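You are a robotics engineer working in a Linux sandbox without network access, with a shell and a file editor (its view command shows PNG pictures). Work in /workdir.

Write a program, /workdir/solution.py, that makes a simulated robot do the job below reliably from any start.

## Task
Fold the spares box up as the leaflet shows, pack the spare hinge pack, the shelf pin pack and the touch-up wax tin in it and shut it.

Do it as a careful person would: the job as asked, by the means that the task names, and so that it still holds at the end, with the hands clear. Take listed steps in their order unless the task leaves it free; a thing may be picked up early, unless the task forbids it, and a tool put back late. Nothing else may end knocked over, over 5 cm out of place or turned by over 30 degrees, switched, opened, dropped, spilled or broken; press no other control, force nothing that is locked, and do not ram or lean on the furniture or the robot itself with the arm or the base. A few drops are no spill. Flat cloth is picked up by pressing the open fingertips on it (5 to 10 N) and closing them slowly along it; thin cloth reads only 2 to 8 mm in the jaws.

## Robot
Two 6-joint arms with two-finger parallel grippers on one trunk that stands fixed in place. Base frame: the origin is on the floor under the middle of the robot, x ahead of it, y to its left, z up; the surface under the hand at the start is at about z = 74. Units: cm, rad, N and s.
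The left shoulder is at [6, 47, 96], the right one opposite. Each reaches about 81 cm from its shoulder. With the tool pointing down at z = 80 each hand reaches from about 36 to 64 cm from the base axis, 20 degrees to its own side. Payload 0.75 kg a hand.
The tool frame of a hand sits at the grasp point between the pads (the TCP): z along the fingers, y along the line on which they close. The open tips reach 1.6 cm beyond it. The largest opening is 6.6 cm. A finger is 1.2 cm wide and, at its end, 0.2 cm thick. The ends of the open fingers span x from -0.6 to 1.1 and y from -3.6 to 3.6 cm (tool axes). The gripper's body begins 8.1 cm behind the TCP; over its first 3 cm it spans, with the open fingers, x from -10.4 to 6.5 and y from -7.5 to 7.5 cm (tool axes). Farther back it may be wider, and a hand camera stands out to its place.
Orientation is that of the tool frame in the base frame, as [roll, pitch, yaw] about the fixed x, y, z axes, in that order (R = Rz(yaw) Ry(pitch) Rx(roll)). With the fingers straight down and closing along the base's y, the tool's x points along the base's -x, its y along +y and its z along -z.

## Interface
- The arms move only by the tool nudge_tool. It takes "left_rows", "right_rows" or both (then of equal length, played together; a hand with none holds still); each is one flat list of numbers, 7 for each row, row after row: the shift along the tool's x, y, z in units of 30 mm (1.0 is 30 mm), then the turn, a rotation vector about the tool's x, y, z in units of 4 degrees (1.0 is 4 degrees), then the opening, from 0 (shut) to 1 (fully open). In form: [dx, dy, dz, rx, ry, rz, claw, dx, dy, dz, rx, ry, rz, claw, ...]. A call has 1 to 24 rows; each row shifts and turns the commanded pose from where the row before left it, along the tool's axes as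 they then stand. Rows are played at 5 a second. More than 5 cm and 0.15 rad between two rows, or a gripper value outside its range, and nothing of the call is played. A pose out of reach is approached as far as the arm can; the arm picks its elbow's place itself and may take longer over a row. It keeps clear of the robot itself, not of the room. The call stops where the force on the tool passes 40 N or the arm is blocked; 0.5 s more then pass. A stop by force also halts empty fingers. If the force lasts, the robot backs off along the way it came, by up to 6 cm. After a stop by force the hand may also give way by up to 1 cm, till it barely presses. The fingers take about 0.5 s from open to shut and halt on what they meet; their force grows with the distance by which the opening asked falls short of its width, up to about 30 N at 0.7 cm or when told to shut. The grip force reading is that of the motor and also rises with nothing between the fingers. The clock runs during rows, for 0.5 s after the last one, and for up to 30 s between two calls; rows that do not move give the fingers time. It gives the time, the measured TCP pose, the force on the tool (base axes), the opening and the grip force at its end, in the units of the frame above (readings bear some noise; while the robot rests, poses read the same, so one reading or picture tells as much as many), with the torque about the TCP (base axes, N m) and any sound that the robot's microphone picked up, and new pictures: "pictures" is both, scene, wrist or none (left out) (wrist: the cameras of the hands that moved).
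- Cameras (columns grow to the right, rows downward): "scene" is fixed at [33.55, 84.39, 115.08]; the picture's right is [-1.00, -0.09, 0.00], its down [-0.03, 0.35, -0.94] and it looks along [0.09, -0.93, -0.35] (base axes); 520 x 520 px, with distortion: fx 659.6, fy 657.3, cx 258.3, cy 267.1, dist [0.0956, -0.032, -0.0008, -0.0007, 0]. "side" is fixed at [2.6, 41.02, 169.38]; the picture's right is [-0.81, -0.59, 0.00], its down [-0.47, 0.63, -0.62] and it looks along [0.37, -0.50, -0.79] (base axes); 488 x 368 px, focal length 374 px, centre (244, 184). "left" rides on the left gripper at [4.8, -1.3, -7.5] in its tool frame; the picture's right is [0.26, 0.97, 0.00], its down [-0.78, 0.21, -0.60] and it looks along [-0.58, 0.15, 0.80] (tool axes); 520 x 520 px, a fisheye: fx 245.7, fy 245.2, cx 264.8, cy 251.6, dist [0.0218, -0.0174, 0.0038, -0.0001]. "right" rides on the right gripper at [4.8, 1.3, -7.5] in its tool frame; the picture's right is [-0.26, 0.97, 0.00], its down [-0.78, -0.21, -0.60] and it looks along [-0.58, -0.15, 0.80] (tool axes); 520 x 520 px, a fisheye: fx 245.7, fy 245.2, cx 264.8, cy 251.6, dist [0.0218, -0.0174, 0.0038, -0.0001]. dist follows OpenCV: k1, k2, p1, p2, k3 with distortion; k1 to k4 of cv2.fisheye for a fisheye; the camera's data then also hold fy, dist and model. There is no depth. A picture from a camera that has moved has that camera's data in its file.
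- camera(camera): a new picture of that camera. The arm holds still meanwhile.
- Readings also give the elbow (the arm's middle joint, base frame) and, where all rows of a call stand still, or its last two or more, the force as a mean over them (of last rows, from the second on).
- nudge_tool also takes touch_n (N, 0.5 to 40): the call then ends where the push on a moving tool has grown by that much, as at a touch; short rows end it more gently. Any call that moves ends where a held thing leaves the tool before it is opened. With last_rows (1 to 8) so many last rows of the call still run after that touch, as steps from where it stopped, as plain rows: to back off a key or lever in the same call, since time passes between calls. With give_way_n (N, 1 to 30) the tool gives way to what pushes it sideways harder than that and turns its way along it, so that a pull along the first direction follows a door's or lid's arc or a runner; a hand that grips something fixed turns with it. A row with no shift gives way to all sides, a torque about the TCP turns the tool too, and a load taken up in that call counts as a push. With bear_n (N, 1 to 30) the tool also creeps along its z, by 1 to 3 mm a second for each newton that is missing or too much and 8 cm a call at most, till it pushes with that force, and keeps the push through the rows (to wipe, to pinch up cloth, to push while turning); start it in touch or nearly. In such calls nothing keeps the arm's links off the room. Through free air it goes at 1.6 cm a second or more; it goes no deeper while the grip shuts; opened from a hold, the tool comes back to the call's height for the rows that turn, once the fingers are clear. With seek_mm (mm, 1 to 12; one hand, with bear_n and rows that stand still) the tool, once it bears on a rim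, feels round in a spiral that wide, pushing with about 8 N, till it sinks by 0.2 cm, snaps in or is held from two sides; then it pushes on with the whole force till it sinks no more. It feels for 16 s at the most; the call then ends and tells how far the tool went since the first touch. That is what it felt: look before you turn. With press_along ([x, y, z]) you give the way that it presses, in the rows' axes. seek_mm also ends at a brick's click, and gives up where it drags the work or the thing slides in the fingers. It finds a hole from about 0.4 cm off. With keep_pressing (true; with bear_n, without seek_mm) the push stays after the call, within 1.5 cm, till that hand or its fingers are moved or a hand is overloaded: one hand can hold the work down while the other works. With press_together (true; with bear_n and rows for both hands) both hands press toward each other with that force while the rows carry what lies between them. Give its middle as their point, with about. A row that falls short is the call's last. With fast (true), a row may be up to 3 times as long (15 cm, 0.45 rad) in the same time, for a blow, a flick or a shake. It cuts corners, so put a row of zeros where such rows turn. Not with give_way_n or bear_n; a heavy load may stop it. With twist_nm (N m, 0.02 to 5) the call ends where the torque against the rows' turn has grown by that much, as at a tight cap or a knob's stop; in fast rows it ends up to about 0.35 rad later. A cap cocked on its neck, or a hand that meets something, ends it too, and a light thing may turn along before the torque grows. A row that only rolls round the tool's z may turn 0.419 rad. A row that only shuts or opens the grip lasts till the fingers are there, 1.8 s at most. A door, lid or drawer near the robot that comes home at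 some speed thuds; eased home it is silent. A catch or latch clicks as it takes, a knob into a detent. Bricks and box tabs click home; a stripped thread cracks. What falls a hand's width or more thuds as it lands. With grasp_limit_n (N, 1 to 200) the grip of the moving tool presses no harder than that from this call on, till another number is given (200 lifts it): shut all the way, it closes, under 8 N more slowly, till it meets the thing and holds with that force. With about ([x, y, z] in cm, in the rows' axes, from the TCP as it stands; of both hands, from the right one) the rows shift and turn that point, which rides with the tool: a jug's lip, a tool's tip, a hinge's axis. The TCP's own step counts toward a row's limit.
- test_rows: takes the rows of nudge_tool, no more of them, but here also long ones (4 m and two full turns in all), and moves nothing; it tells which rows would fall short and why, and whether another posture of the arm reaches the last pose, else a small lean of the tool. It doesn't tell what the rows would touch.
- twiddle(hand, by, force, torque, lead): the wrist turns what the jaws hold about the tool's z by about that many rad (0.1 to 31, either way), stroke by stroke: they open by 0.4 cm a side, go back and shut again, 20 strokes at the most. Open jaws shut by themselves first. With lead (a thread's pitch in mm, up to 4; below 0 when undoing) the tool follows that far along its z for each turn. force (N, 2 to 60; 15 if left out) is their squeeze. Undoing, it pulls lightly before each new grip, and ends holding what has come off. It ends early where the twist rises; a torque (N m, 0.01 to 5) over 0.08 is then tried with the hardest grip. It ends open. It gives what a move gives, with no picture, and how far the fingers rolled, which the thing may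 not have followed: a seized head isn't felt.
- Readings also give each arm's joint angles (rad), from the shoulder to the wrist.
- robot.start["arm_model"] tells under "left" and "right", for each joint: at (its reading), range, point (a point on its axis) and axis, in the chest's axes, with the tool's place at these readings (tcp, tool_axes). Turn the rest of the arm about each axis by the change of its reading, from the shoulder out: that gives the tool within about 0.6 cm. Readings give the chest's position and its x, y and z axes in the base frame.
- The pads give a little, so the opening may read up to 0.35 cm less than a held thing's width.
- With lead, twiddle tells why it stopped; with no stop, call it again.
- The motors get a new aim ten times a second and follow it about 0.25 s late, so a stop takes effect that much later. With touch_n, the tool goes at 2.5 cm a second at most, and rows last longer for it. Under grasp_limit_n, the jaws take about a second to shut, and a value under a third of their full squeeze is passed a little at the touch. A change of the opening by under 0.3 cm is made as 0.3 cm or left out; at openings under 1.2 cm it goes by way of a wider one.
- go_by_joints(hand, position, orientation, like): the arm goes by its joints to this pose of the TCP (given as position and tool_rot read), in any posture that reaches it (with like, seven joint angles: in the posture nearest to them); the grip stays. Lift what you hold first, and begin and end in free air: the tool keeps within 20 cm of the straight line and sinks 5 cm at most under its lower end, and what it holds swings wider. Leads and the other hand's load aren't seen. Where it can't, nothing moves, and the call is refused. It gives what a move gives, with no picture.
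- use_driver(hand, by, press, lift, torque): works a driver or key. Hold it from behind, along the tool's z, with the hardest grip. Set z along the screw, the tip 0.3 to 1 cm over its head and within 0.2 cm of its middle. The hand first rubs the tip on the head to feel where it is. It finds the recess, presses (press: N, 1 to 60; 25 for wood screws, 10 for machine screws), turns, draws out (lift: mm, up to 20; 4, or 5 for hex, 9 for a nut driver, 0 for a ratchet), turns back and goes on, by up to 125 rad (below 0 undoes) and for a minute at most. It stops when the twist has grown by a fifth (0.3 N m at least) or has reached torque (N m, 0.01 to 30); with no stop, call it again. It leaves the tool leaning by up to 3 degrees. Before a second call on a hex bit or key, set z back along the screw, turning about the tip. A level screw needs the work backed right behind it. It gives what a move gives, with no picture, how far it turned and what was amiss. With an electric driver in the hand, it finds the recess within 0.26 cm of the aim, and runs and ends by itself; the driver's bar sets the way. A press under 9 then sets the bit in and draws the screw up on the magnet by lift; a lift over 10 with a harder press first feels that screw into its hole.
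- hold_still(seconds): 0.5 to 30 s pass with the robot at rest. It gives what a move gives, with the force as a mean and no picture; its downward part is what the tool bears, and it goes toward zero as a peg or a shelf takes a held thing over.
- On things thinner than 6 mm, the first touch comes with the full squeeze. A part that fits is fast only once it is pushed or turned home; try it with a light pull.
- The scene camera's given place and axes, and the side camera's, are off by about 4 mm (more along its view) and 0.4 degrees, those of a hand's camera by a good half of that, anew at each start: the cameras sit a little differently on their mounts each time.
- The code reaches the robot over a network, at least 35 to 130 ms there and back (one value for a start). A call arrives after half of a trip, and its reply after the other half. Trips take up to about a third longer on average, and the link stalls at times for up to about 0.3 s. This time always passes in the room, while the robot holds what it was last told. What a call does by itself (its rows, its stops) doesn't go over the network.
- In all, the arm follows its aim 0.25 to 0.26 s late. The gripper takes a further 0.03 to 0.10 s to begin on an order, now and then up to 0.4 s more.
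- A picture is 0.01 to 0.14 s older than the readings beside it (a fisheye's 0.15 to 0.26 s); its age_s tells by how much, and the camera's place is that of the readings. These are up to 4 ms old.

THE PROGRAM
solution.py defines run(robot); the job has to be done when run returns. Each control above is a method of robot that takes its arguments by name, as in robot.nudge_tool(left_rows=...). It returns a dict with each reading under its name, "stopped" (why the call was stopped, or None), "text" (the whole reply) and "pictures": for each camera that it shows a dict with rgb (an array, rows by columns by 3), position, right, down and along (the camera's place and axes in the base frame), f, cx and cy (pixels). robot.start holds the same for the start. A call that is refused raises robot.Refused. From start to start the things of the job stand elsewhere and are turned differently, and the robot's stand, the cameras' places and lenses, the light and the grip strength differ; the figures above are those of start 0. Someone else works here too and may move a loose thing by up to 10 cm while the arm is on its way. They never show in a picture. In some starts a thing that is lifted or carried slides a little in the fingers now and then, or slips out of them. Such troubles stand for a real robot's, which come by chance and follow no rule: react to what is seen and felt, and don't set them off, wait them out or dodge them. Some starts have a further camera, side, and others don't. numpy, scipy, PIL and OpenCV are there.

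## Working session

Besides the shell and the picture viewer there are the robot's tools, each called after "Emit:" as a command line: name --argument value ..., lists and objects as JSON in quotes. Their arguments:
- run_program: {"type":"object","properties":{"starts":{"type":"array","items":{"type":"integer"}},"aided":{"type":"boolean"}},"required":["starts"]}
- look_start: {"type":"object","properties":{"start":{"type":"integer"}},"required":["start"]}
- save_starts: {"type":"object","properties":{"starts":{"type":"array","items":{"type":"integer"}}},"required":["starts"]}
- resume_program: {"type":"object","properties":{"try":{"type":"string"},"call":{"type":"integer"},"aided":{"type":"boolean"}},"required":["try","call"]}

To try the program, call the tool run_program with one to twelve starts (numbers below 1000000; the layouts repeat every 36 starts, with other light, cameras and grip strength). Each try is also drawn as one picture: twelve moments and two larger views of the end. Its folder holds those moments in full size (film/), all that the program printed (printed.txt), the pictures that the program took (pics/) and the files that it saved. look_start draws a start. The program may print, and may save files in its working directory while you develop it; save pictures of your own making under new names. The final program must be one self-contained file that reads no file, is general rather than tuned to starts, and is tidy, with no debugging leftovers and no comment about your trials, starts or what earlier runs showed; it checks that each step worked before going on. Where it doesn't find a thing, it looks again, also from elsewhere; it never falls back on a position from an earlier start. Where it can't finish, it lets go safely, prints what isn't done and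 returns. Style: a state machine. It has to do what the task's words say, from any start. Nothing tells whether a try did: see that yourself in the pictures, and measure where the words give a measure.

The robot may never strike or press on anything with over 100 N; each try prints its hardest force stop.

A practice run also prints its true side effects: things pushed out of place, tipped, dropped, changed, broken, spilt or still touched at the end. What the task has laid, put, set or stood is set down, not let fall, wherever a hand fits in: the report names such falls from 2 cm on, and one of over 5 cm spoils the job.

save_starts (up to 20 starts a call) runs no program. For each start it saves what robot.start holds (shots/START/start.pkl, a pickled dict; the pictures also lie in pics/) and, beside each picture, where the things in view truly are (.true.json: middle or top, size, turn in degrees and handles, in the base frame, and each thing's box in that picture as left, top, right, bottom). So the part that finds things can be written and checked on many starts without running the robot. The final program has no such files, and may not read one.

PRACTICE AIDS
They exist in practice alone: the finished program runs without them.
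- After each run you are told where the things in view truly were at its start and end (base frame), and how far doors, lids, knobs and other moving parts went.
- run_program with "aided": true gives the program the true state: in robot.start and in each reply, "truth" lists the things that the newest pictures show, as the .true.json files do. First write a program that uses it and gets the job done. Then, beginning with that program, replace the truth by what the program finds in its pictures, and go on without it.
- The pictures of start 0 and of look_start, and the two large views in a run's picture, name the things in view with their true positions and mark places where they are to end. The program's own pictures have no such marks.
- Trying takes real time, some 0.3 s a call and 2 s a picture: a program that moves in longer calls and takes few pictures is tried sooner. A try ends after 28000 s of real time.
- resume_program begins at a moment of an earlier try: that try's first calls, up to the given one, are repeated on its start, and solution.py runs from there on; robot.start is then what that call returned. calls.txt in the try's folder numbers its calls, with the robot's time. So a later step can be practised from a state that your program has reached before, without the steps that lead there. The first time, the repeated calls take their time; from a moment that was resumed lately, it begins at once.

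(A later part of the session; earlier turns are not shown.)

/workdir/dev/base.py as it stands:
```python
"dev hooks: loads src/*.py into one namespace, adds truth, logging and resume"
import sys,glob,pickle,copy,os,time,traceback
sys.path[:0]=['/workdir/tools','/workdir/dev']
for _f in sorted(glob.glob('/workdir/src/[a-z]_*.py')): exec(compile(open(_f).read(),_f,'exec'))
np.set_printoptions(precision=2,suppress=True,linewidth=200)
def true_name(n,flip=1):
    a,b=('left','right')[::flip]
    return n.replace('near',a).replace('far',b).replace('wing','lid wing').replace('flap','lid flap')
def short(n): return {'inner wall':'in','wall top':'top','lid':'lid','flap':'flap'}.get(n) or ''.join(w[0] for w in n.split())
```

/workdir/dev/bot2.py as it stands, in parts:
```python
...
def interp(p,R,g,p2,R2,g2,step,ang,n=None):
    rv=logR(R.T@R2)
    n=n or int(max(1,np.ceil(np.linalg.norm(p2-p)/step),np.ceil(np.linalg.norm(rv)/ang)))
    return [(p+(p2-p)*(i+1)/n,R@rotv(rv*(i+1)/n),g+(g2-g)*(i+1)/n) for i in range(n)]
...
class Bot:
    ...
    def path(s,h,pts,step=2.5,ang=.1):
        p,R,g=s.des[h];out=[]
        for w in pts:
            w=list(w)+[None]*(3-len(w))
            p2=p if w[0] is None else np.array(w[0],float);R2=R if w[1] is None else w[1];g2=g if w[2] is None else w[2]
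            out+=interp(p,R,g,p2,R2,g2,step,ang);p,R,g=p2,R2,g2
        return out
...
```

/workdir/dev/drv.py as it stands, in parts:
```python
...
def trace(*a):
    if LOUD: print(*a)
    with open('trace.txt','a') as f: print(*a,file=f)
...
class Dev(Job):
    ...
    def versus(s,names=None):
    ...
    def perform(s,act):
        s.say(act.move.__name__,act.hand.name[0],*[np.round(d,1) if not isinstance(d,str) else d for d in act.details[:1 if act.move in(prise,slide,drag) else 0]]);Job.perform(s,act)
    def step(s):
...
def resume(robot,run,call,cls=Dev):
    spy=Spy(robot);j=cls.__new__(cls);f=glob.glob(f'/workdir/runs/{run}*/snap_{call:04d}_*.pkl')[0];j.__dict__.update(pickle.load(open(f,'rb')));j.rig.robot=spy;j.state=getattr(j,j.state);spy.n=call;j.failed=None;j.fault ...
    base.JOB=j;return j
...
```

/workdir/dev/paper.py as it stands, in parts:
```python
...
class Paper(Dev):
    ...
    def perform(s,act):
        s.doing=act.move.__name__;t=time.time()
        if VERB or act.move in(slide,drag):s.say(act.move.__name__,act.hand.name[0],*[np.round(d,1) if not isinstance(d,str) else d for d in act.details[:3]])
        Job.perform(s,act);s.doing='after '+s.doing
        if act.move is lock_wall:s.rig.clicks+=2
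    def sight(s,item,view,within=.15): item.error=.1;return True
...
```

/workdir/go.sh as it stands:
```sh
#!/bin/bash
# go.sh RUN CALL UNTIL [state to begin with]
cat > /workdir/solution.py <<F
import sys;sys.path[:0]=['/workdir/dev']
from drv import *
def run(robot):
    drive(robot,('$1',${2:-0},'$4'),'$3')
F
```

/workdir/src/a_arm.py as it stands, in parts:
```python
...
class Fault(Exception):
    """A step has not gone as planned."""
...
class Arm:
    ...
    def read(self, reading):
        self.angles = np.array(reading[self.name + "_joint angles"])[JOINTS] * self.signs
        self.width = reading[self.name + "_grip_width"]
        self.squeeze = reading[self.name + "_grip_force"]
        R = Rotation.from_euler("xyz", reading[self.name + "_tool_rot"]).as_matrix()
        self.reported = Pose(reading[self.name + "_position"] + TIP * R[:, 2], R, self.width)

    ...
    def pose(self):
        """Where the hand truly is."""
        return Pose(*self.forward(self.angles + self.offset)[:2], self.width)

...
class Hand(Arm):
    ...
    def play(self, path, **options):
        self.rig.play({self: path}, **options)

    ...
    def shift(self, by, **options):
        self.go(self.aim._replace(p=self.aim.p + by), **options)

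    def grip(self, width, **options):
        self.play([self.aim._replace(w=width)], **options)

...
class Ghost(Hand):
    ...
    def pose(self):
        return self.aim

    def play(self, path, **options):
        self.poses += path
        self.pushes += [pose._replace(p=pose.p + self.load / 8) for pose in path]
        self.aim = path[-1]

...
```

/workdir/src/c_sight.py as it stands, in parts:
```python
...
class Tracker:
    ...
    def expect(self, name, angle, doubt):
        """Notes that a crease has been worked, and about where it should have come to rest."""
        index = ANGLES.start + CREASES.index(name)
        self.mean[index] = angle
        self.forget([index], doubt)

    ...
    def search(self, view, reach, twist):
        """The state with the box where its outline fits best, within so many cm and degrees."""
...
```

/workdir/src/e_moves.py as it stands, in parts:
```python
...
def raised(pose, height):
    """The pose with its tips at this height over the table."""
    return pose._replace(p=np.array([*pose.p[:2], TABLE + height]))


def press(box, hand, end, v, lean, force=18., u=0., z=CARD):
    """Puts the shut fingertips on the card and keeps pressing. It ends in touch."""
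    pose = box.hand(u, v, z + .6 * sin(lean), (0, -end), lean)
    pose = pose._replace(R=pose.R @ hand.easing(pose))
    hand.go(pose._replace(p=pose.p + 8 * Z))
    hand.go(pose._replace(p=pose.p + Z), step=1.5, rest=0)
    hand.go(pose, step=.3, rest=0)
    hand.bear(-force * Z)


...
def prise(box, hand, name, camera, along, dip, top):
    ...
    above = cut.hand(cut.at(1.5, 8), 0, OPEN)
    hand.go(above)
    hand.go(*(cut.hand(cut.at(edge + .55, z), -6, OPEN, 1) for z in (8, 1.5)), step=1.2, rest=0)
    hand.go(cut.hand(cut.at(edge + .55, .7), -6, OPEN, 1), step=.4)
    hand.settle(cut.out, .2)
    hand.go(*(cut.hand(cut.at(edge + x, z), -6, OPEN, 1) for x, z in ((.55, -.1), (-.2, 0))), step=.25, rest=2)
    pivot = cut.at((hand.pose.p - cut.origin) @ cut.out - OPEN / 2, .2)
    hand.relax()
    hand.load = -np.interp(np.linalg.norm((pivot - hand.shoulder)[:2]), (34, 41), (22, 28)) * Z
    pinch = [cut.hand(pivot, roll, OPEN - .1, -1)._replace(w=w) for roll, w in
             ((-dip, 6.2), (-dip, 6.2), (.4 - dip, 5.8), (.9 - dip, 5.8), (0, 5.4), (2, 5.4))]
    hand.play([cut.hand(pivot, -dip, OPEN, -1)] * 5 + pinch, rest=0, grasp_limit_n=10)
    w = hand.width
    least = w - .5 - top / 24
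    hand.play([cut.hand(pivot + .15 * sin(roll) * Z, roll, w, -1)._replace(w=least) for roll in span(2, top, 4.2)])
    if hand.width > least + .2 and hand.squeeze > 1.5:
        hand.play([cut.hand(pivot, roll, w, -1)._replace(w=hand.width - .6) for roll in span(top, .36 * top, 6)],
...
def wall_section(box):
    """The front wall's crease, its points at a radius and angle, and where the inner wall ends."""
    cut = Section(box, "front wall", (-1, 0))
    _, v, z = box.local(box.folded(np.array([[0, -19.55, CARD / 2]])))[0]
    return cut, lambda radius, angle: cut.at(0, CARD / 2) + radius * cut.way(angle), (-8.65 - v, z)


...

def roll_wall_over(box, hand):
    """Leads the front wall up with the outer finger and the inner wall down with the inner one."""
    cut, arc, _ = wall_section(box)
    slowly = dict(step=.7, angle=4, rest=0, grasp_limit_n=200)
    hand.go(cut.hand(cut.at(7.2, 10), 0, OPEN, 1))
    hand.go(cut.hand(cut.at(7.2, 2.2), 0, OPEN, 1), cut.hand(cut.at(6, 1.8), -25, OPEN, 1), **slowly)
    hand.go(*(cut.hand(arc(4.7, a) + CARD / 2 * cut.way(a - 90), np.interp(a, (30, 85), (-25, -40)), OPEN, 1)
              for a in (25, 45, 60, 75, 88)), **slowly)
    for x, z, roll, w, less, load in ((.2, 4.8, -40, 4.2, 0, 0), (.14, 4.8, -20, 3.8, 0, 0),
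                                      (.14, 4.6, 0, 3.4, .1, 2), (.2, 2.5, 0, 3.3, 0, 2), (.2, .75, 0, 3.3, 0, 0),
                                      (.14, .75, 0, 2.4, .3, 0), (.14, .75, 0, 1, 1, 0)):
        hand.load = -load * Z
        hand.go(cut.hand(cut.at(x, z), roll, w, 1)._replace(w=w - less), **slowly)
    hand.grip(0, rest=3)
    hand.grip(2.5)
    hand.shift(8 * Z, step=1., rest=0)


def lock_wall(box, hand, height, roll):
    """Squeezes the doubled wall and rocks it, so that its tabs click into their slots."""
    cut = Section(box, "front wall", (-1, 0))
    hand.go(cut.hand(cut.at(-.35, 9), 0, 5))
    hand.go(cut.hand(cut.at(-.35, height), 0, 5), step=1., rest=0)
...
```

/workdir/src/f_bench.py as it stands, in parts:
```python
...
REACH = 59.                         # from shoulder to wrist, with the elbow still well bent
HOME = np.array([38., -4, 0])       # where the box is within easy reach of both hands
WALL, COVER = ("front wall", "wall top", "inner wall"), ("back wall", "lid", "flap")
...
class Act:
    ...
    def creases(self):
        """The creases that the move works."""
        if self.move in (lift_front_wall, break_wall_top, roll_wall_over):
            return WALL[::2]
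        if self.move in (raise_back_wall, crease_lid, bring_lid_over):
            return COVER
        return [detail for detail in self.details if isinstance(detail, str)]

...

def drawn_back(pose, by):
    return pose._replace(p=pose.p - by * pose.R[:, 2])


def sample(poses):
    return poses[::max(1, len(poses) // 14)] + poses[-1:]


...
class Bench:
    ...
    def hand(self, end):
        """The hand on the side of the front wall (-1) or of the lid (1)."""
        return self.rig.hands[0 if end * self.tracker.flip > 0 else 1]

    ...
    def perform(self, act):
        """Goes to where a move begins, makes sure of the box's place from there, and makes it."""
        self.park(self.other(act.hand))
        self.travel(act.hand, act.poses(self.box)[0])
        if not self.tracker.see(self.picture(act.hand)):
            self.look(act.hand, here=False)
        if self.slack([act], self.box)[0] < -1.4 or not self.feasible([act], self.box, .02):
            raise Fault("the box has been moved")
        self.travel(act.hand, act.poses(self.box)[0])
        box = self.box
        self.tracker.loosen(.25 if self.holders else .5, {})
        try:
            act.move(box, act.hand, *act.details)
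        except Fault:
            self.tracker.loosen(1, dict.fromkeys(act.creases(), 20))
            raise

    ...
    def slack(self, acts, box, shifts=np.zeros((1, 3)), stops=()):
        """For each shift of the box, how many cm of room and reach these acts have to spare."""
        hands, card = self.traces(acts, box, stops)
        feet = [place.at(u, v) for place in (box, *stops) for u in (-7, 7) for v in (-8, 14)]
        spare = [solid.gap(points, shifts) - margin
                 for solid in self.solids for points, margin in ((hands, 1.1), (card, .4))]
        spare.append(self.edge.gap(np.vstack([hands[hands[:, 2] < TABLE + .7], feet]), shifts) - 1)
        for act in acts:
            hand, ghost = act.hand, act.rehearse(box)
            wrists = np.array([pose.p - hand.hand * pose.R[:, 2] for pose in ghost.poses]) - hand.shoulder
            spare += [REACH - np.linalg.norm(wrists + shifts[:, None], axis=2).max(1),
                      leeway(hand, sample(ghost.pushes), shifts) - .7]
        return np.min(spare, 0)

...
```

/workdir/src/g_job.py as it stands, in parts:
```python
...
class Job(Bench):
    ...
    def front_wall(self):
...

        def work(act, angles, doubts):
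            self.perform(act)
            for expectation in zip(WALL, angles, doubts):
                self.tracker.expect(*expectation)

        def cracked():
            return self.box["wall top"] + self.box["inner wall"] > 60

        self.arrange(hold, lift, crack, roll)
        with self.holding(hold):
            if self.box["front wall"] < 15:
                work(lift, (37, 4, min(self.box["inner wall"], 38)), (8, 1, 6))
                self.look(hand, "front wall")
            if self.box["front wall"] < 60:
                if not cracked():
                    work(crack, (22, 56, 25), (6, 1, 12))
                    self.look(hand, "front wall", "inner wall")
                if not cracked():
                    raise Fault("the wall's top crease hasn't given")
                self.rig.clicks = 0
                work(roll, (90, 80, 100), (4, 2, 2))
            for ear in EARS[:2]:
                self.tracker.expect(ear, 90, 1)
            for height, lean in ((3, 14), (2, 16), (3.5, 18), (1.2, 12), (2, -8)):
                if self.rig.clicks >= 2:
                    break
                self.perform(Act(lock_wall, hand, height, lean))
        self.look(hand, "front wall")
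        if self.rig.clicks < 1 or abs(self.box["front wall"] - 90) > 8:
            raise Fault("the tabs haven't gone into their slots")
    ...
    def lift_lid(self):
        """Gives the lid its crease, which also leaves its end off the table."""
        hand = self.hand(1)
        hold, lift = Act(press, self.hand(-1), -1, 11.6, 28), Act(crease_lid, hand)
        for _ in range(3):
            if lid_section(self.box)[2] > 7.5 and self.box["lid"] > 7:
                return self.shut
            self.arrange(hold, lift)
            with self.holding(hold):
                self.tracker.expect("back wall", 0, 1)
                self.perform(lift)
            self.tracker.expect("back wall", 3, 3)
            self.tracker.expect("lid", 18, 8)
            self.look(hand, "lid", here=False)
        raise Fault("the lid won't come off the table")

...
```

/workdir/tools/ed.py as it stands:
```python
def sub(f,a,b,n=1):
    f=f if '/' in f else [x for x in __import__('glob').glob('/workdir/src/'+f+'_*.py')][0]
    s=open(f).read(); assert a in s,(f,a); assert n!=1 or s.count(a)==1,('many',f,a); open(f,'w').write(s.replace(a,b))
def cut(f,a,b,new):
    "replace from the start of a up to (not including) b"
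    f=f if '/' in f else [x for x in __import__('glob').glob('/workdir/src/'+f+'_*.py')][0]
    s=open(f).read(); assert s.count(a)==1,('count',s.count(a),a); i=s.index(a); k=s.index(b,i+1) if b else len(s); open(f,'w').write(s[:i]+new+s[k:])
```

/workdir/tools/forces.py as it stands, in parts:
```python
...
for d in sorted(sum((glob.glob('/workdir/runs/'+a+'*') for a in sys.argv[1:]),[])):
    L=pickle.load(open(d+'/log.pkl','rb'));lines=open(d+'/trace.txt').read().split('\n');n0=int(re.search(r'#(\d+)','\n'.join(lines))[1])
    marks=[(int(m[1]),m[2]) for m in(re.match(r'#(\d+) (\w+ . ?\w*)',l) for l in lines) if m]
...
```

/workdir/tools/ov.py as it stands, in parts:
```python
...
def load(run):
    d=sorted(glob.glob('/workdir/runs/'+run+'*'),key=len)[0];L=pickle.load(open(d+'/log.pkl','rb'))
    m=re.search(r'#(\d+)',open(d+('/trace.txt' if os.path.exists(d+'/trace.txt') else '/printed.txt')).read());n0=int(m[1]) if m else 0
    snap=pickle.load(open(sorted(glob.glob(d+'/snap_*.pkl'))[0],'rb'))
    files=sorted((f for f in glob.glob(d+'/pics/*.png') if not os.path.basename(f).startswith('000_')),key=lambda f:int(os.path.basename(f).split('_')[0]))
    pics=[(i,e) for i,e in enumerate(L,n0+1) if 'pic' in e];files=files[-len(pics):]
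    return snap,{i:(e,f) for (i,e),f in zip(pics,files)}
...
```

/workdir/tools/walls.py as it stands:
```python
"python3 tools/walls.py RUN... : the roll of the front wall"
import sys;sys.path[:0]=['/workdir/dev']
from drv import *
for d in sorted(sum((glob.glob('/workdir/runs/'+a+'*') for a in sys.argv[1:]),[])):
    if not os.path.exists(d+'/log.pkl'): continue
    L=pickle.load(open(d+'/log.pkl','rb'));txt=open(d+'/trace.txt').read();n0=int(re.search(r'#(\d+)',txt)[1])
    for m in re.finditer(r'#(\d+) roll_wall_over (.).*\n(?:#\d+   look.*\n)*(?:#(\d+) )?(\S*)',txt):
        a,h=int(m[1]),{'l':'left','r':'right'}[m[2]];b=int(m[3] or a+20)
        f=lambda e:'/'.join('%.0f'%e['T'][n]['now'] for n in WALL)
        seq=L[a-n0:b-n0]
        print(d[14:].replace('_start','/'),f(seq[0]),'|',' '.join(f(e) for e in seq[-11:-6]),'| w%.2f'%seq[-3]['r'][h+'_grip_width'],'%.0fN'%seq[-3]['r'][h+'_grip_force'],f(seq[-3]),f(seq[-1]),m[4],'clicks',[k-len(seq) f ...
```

```bash
cd /workdir && PYTHONPATH=tools python3 - <<'E'
from ed import *
cut('f','def drawn_back(pose, by):','def sample(poses):','')
sub('e','''def press(box, hand, end''','''def drawn_back(pose, by):
    return pose._replace(p=pose.p - by * pose.R[:, 2])


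def press(box, hand, end''')
cut('e','def roll_wall_over(box, hand):','    for x, z, roll, w, less, load in','''def roll_wall_over(box, hand):
    """Leads the front wall up with the outer finger and the inner wall down with the inner one.

    The inner wall's end has to scrape over the floor, so a weak grip is helped by jiggling.
    Gives the thickness to which the walls were squeezed.
    """
    cut, arc, _ = wall_section(box)
    slowly = dict(step=.7, angle=4, rest=0, grasp_limit_n=200)

    def lead(angle):
        return cut.hand(arc(4.7, angle) + CARD / 2 * cut.way(angle - 90),
                        np.interp(angle, (30, 85), (-25, -40)), OPEN, 1)

    first = max(25, box["front wall"] - 15)
    if first == 25:
        hand.go(cut.hand(cut.at(7.2, 10), 0, OPEN, 1))
        hand.go(cut.hand(cut.at(7.2, 2.2), 0, OPEN, 1), cut.hand(cut.at(6, 1.8), -25, OPEN, 1), **slowly)
    else:
        hand.go(drawn_back(lead(first), 8))
    hand.go(*map(lead, np.linspace(first, 88, 5)), **slowly)
''')
sub('e','''    hand.grip(0, rest=3)
    hand.grip(2.5)
    hand.shift(8 * Z, step=1., rest=0)
''','''    hand.grip(0, rest=3)
    for _ in range(8):
        if hand.width > 1:
            hand.go(raised(hand.aim, 1.7), hand.aim, step=.3, rest=2)
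    thickness = hand.width
    hand.grip(max(2.5, thickness + .8))
    hand.shift(8 * Z, step=1., rest=0)
    return thickness
''')
sub('f','(lift_front_wall, break_wall_top, roll_wall_over):','(lift_front_wall, break_wall_top, roll_wall_over, lock_wall):')
sub('f','''            act.move(box, act.hand, *act.details)
        except''','''            return act.move(box, act.hand, *act.details)
        except''')
sub('g','''        def work(act, angles, doubts):
            self.perform(act)
            for expectation''','''        def expect(angles, doubts):
            for expectation''')
sub('g','''                work(lift, (37''','''                self.perform(lift)
                expect((37''')
sub('g','''                    work(crack, (22''','''                    self.perform(crack)
                    expect((22''')
sub('g','if self.box["front wall"] < 60:','if self.box["front wall"] < 75:')
sub('g','''                work(roll, (90, 80, 100), (4, 2, 2))
''','''                if not .5 < self.perform(roll) < 1.7:
                    expect((55, 64, 40), (18, 5, 20))
                    raise Fault("the inner wall hasn't come down")
                expect((90, 80, 100), (4, 2, 2))
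''')
E
grep -B3 -A3 FAULT runs/087_start6[46]/trace.txt | cut -d/ -f2- | cut -c1-230 | sed 's/trace.txt//'; cat tools/forces.py | head -30
```

```text
087_start64/-#212   look r 1p q0.67  @37.7,-27.6,23 e-0.3,0.3,0
087_start64/-#212 prise r near side
087_start64/-#229 prise r near side
087_start64/:#239 FAULT stopped in row 11 (right hand): the force on the tool passed its limit at 41 N (the readings are from after the stop); the commanded pose is now the m ['sides:183', 'prise_up:150', 'perform:44', 'p
087_start64/-== recover #239 t=484 ns=20/21 fs=89/88 ffe=-20/-17 fbe=-30/-17 @38.1,-27.4,24 e-0.2,0.3,0
087_start64/-#249   look l 1p q0.87  @38.0,-27.6,24 e-0.3,0.1,0
087_start64/-#252   look l 1p q0.84 fbe=-17/-17 @38.1,-27.6,24 e-0.2,0.1,0
--
087_start66/-#162 slide r [39.8 -8.   4. ]
087_start66/-#175   look r 1p q0.83  @39.7,-7.9,5 e-0.1,-0.0,1
087_start66/-#175 prise r near side
087_start66/:#185 FAULT stopped in row 13 (right hand): the force on the tool passed its limit at 40 N (the readings are from after the stop); the commanded pose is now the m ['sides:183', 'prise_up:150', 'perform:44', 'p
087_start66/-== recover #185 t=376 ns=-0/54 fs=91/90 ffe=-36/-35 fbe=-35/-35 @39.6,-7.9,4 e-0.2,-0.0,0
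087_start66/-#193   look l 1p q0.91  @39.6,-7.9,4 e-0.3,-0.1,0
087_start66/-== sides #193 t=393 ns=23/24 fs=90/90 ffe=-35/-35? fbe=-35/-35 @39.6,-7.9,4 e-0.3,-0.1,0
--
087_start66/-#470   look r 2p q0.80 fw=19/24 in=27/16 @38.5,-4.0,-1 e-0.1,-0.1,0
087_start66/-#470 roll_wall_over r
087_start66/-#486 lock_wall r
087_start66/:#492 FAULT stopped in row 1 (right hand): the force on the tool passed its limit at 40 N (the readings are from after the stop); the commanded pose is now the me ['front_wall:245', 'perform:44', 'perform:228'
087_start66/-== recover #492 t=1025 fw=90/90 top=80/70 in=100/110 ns=89/88 nfe=90/90 nbe=87/87 fs=90/88 ffe=90/90 fbe=86/86 @38.5,-3.9,-1 e-0.2,0.1,0
087_start66/-#502   look l 1p q0.77 top=80/70 in=100/109 @38.4,-4.2,-1 e-0.3,-0.1,0
087_start66/-== front_wall #502 t=1040 fw=91/90? top=80/70 in=100/109 ns=89/88 nfe=90/90? nbe=87/87 fs=89/88 ffe=90/90? fbe=86/86 @38.4,-4.2,-1 e-0.3,-0.1,0
"python3 tools/forces.py RUN... : the biggest force readings, with the move and the distance from the shoulder"
import sys;sys.path[:0]=['/workdir/dev']
from drv import *
from collections import defaultdict
S=defaultdict(list)
for d in sorted(sum((glob.glob('/workdir/runs/'+a+'*') for a in sys.argv[1:]),[])):
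    L=pickle.load(open(d+'/log.pkl','rb'));lines=open(d+'/trace.txt').read().split('\n');n0=int(re.search(r'#(\d+)','\n'.join(lines))[1])
    marks=[(int(m[1]),m[2]) for m in(re.match(r'#(\d+) (\w+ . ?\w*)',l) for l in lines) if m]
    for i,e in enumerate(L,n0+1):
        if 'arms' not in e: continue
        for h in('left','right'):
            f=np.linalg.norm(e['r'][h+'_force']);p=e['arms'][h]['pose'].p;dist=np.hypot(p[0]-6,abs(47*(1 if h=='left' else -1)-p[1]))
            mv=([m for n,m in marks if n<i and m.split()[1]==h[0]] or ['survey'])[-1];mv=' '.join(mv.split()[::2])
            if 'force on the tool' in (e['r']['stopped'] or '') and h in e['r']['stopped']: print('STOP',d[14:],i,mv,'d%.0f'%dist,np.round(e['r'][h+'_force']))
            S[mv].append((f,dist))
for k,v in S.items():
    v=np.array(v);v=v[v[:,0].argsort()[::-1]][:5];print(k,*['%.0f@%.0f'%tuple(x) for x in v])
```

```bash
cd /workdir && cat > tools/seq.py <<'E'
"python3 tools/seq.py RUN hand first last [crease]: forces and poses call by call"
import sys;sys.path[:0]=['/workdir/dev']
from drv import *
d=glob.glob('/workdir/runs/'+sys.argv[1]+'*')[0];h={'l':'left','r':'right'}[sys.argv[2]];L=pickle.load(open(d+'/log.pkl','rb'));n0=int(re.search(r'#(\d+)',open(d+'/trace.txt').read())[1])
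for i in range(int(sys.argv[3]),int(sys.argv[4])+1):
    e=L[i-n0-1]
    if 'arms' not in e: continue
    a=e['arms'][h];r=e['r'];p=a['pose'].p
    print(i,'F',np.round(r[h+'_force']).astype(int),'p',(p-TABLE*Z).round(1),'aim-p',(a['aim'].p-p).round(1),'load',a['load'].round(0),'w%.1f %.0fN'%(r[h+'_grip_width'],r[h+'_grip_force']),'d%.0f'%np.hypot(p[0]-6,p[1]-(47 if h=='left' else -47)),*['%.0f'%e['T'][n]['now'] for n in sys.argv[5:]],(r['stopped'] or '')[:18])
E
python3 tools/seq.py 087_start64 r 234 240 "left side"; python3 tools/seq.py 087_start66 r 180 186 "left side"; python3 tools/seq.py 087_start66 r 489 493 "front wall" "wall top";python3 tools/forces.py 087 084
```

```text
234 F [2 0 4] p [ 28.6 -36.1   1.7] aim-p [0.2 0.2 0.1] load [0. 0. 0.] w6.6 0N d25 20 
235 F [1 1 5] p [ 28.6 -36.    0.8] aim-p [0.3 0.1 0.2] load [0. 0. 0.] w6.6 0N d25 20 
236 F [-3 -1  4] p [ 29.1 -35.9   1. ] aim-p [-0.2 -0.   0.1] load [0. 0. 0.] w6.6 0N d26 20 
237 F [ 6  3 -7] p [ 28.9 -36.    1.1] aim-p [-0.   0.1 -0.1] load [0. 0. 0.] w6.6 0N d25 20 
238 F [-16  -8  31] p [ 28.7 -36.2   0.3] aim-p [0.8 0.6 0. ] load [0. 0. 0.] w6.6 0N d25 20 
239 F [1 0 2] p [ 28.9 -36.1   0.3] aim-p [0. 0. 0.] load [ -0.  -0. -22.] w5.8 0N d25 21 stopped in row 11 
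240 F [2 1 2] p [ 28.9 -36.1   0.3] aim-p [0. 0. 0.] load [0. 0. 0.] w5.8 0N d25 21 
180 F [ 7 10 -3] p [ 28.7 -12.7   8. ] aim-p [ 0.1 -0.1  0. ] load [0. 0. 0.] w6.5 0N d41 0 
181 F [1 2 3] p [ 27.6 -12.8   1.5] aim-p [ 0.1 -0.   0.3] load [0. 0. 0.] w6.5 0N d40 0 
182 F [3 2 4] p [ 27.6 -12.8   0.8] aim-p [0.1 0.  0.3] load [0. 0. 0.] w6.5 0N d40 0 
183 F [-11 -14  15] p [ 27.6 -12.7   0.4] aim-p [ 0.8 -0.1 -0. ] load [0. 0. 0.] w6.6 3N d41 0 
184 F [-7 -9 26] p [ 27.8 -12.7   0.4] aim-p [-0.1 -0.1 -0.1] load [ -0.  -0. -28.] w5.8 9N d41 5 
185 F [10  8  1] p [ 28.5 -12.6   2.5] aim-p [0. 0. 0.] load [ -0.  -0. -28.] w4.8 7N d41 54 stopped in row 13 
186 F [9 8 3] p [ 28.4 -12.6   2.6] aim-p [ 0.1 -0.1 -0.1] load [0. 0. 0.] w4.6 9N d41 54 
490 F [-5 -5 -3] p [ 38.6 -12.3   9.1] aim-p [-0.2  0.1 -0.1] load [0. 0. 0.] w5.0 0N d48 90 70 
491 F [2 2 4] p [ 38.6 -12.4   2.9] aim-p [-0.2  0.1  0.1] load [0. 0. 0.] w5.0 0N d48 90 70 
492 F [4 4 2] p [ 38.6 -12.4   2.8] aim-p [0. 0. 0.] load [0. 0. 0.] w0.8 34N d48 90 70 stopped in row 1 (
493 F [-6 -5 -2] p [ 38.9 -12.2   3. ] aim-p [-0.3 -0.2 -0.2] load [0. 0. 0.] w2.8 0N d48 90 70 
STOP 084_start37 278 prise near d33 [1. 3. 4.]
STOP 084_start62 241 prise inner d36 [ 2.  2. -0.]
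STOP 087_start64 239 prise near d25 [ 1. -0.  2.]
STOP 087_start66 185 prise near d41 [10.  8.  1.]
STOP 087_start66 492 lock_wall d48 [4. 4. 2.]
survey 29@48 28@48 26@48 26@48 26@49
drag 20@59 19@52 18@42 18@59 18@56
prise far 30@46 28@54 28@51 27@52 27@52
press 30@62 29@62 29@62 28@59 28@59
fold_over 26@48 26@51 25@48 25@47 25@49
slide 25@53 25@57 24@62 24@53 24@52
prise near 36@25 35@24 32@46 31@38 30@45
prise inner 31@42 30@35 30@42 29@36 29@35
clamp 26@62 26@47 26@47 26@44 26@47
sweep_ear 25@64 25@64 23@63 20@54 20@54
lift_front_wall 18@47 16@46 16@47 16@42 16@44
break_wall_top 23@46 20@44 20@43 19@45 18@45
roll_wall_over 18@48 17@48 16@52 16@49 15@44
lock_wall 21@47 20@48 20@48 20@48 20@47
prise flap 32@38 28@38 28@38 27@43 26@39
raise_back_wall 27@55 24@57 24@55 24@55 23@55
crease_lid 18@47 18@47 17@48 16@45 16@44
bring_lid_over 17@58 17@57 16@59 16@58 16@57
```

```bash
cd /workdir && PYTHONPATH=tools python3 - <<'E'
from ed import *
sub('e','(34, 41), (22, 28))','(25, 35, 46), (14, 22, 28))')
sub('e','''step=1., rest=0)
    hand.grip(0, rest=3, grasp_limit_n=200)
    hand.go(cut.hand(hand.aim.p, roll)''','''step=1., rest=0)
    hand.play([hand.aim._replace(w=w) for w in (3, 2, 1.3, .7, 0)], rest=3, grasp_limit_n=200)
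    hand.go(cut.hand(hand.aim.p, roll)''')
sub('f','''            spare += [REACH - np.linalg.norm(wrists + shifts[:, None], axis=2).max(1),
''','''            tips = np.array([pose.p for pose in ghost.poses]) - hand.shoulder
            spare += [REACH - np.linalg.norm(wrists + shifts[:, None], axis=2).max(1),
                      (np.linalg.norm((tips + shifts[:, None])[..., :2], axis=2).min(1) - CRAMPED) / 4,
''')
sub('f','''HOME = np''','''CRAMPED = 26.                       # this near its shoulder, an arm is too stiff for work on the table
HOME = np''')
E
cat > solution.py <<'E'
import sys;sys.path[:0]=['/workdir/dev']
from drv import *
import drv
def run(robot):
    drv.LOUD=True
    f=glob.glob('/workdir/runs/087_start64/snap_*front_wall.pkl')[0];j=resume(robot,'087_start64',int(f.split('snap_')[1][:4]));spy=j.rig.robot
    j.rig.reading=robot.start
    for h in j.rig.hands:
        h.read(robot.start);h.command=h.reported;h.aim=h.pose;h.load=h.borne=h.trim=np.zeros(3);h.meant=h.angles+h.offset
    j.tracker.mean[PLACE]=37.7,-3.7,0
    for e in zip(WALL,(55, 64, 40), (18, 5, 20)): j.tracker.expect(*e)
    j.failed=j.front_wall;j.state=j.recover
    try:
        while j.state and j.state.__name__!='back_wall':
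            trace(f'== {j.state.__name__} #{spy.n}',j.versus());j.step()
        trace(j.versus())
    finally: pickle.dump(spy.log,open('log.pkl','wb'))
E
python3 tools/room.py 087_start64 | cut -c1-200
```

```text
087_start64/snap_0074_sides.pkl [35.2 -9.1 -3.7]
#0 drag r [31.5 -6.  -3.7] -1 6
#67 aside spare hinge pack
#84 aside shelf pin pack
#99 slide r [ 38.2 -26.   20. ] 9.6 0
#138 slide r [ 37.5 -12.    4. ] 9.6 0
#206 slide r [31.5 -8.   0. ] 9.6 0
#247 slide l [38.2 -6.   8. ] 9.6 5
#286 slide l [33.8 -4.   4. ] 9.6 5
#330 slide r [39.  2. -8.] 9.6 -5
#370 slide r [36.8 -4.   0. ] -9.6 0
   !! break_wall_top hands 0.6Traceback (most recent call last):
  File "/workdir/tools/room.py", line 23, in <module>
    P.paper(*P.args)
    ~~~~~~~^^^^^^^^^
  File "/workdir/dev/paper.py", line 58, in paper
    name=j.state.__name__;t=time.time();j.state=j.state()
                                                ~~~~~~~^^
  File "/workdir/src/g_job.py", line 240, in front_wall
    if not .5 < self.perform(roll) < 1.7:
           ^^^^^^^^^^^^^^^^^^^^^^^^^^^^^
TypeError: '<' not supported between instances of 'float' and 'NoneType'
```

Emit:
resume_program --try "086_start64" --call 585 --aided true

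```text
start 64: the program crashed; ended at 1418 s after 62 calls; force stops 0; side effects: spares box is still touched; picture: runs/091_start64/film.png
truly, at the start (base frame, cm): spares box middle [35.5, -9.3, 74.1], turned -4.0 degrees; spare hinge pack middle [50.3, -45.3, 75.2], turned 134.0 degrees; spares box inside top [35.5, -9.2, 74.3], turned -4.0 degrees; shelf pin pack middle [30.2, -36.9, 75.1], turned -112.0 degrees; touch-up wax tin middle [58.2, 34.5, 75.2], turned 99.0 degrees; spares box back wall middle [36.3, 2.0, 74.1], turned to -0.0 degrees (shut 90.0, open 0.0); spares box lid middle [37.0, 12.8, 74.1], turned to 0.0 degrees (shut 90.0, open 0.0); spares box left back ear middle [24.0, 2.8, 74.1], turned to 0.0 degrees (shut 90.0, open 0.0); spares box left lid wing middle [25.8, 13.9, 74.1], turned to 0.0 degrees (shut 90.0, open 0.0); spares box right back ear middle [48.6, 1.1, 74.1], turned to 0.0 degrees (shut 90.0, open 0.0); spares box inner wall middle [34.3, -26.5, 74.1], turned to -0.0 degrees (shut 90.0, open 0.0); spares box right lid wing middle [48.3, 12.3, 74.1], turned to 0.0 degrees (shut 90.0, open 0.0); spares box wall top middle [34.5, -23.6, 74.1], turned to -0.0 degrees (shut 90.0, open 0.0); spares box left side middle [23.2, -8.5, 74.1], turned to 0.0 degrees (shut 90.0, open 0.0); spares box lid flap middle [37.8, 23.1, 74.1], turned to 0.0 degrees (shut 90.0, open 0.0); spares box front wall middle [34.7, -20.6, 74.1], turned to -0.0 degrees (shut 90.0, open 0.0)
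truly, at the end (base frame, cm): spares box middle [37.7, -3.9, 74.1], turned -1.0 degrees; spare hinge pack middle [51.4, -51.3, 75.2], turned 134.0 degrees; spares box inside top [37.7, -3.7, 74.3], turned -1.0 degrees; shelf pin pack middle [30.3, -51.2, 75.1], turned -112.0 degrees; touch-up wax tin middle [58.2, 34.5, 75.2], turned 99.0 degrees; spares box wall top middle [37.6, -12.3, 79.6], turned to 69.6 degrees (shut 90.0, open 0.0); spares box inner wall middle [37.6, -11.9, 77.1], turned to 108.7 degrees (shut 90.0, open 0.0); spares box front wall middle [37.6, -12.6, 76.8], turned to 89.8 degrees (shut 90.0, open 0.0); spares box back wall middle [37.8, 7.4, 74.1], turned to 0.1 degrees (shut 90.0, open 0.0); spares box left back ear middle [31.1, 4.6, 76.8], turned to 87.7 degrees (shut 90.0, open 0.0); spares box right back ear middle [44.5, 4.5, 76.8], turned to 86.0 degrees (shut 90.0, open 0.0); spares box right front ear middle [44.3, -12.3, 76.8], turned to 89.6 degrees (shut 90.0, open 0.0); spares box left front ear middle [30.9, -12.2, 76.8], turned to 89.6 degrees (shut 90.0, open 0.0); spares box left side middle [28.0, -3.8, 76.8], turned to 89.8 degrees (shut 90.0, open 0.0); spares box right side middle [47.4, -4.0, 76.8], turned to 89.7 degrees (shut 90.0, open 0.0); spares box lid middle [38.0, 18.2, 74.1], turned to -0.0 degrees (shut 90.0, open 0.0)
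truly, parts that move: spares box back wall turns from 90 (shut) to 0 (open) degrees: -0 at the start, -0 to 0.1 on the way, 0.1 at the end; spares box lid turns from 90 (shut) to 0 (open) degrees: 0 at the start, -0.1 to 0 on the way, -0 at the end; spares box left back ear turns from 90 (shut) to 0 (open) degrees: 0 at the start, 0 to 87.8 on the way, 87.7 at the end; spares box left lid wing turns from 90 (shut) to 0 (open) degrees: 0 at the start, 0 to 0.1 on the way, 0.1 at the end; spares box right back ear turns from 90 (shut) to 0 (open) degrees: 0 at the start, 0 to 86.1 on the way, 86 at the end; spares box inner wall turns from 90 (shut) to 0 (open) degrees: -0 at the start, -0 to 109.4 on the way, 108.7 at the end; spares box right lid wing turns from 90 (shut) to 0 (open) degrees: 0 at the start, 0 to 0.1 on the way, 0.1 at the end; spares box wall top turns from 90 (shut) to 0 (open) degrees: -0 at the start, -0 to 93.8 on the way, 69.6 at the end
== recover #499 fw=55/50 top=64/62 in=40/39 ns=91/90 nbe=84/88 fs=90/89 fbe=85/86 @37.7,-3.7,0 e-0.2,0.4,0
#509   look l 1p q0.72  @37.5,-3.7,0 e-0.3,0.2,0
#539   look r 8p q0.86 in=37/39 @37.5,-3.8,-0 e-0.3,0.1,-0
== front_wall #539 fw=53/50 top=60/62 in=37/39 ns=89/90 nfe=88/87 nbe=85/88 fs=90/89 ffe=87/87 fbe=86/86 @37.5,-3.8,-0 e-0.3,0.1,-0
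#539 press l
#546 roll_wall_over r
Traceback (most recent call last):
  File "solution.py", line 15, in run
    trace(f'== {j.state.__name__} #{spy.n}',j.versus());j.step()
                                                        ~~~~~~^^
  File "/workdir/dev/drv.py", line 54, in step
    s.state=W();Job.step(s)
                ~~~~~~~~^^^
  File "/workdir/src/g_job.py", line 451, in step
    self.state = self.state()
                 ~~~~~~~~~~^^
  File "/workdir/dev/drv.py", line 53, in __call__
    def __call__(w): s.state=state;return spied()
                                          ~~~~~^^
  File "/workdir/dev/drv.py", line 48, in spied
    try: return state()
                ~~~~~^^
  File "/workdir/src/g_job.py", line 240, in front_wall
    if not .5 < self.perform(roll) < 1.7:
           ^^^^^^^^^^^^^^^^^^^^^^^^^^^^^
TypeError: '<' not supported between instances of 'float' and 'NoneType'
```

```bash
cd /workdir && sed -i 's/else 0\]\]);Job.perform(s,act)/else 0]]);return Job.perform(s,act)/' dev/drv.py && sed -i 's/        if act.move is lock_wall:s.rig.clicks+=2/        if act.move is lock_wall:s.rig.clicks+=2\n        return .8/' dev/paper.py && python3 tools/room.py 087_start64 | tail -4 | cut -c1-200; ./go.sh 0 0 none
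```

```text
   !! break_wall_top hands 0.6
#539 slide r [38.2 -6.  -4. ] 0 -8.3
   !! fold_over hands 1.5
   end #769 t=1611 pics 130 cpu 92 [38.2 -6.  -4. ]
```

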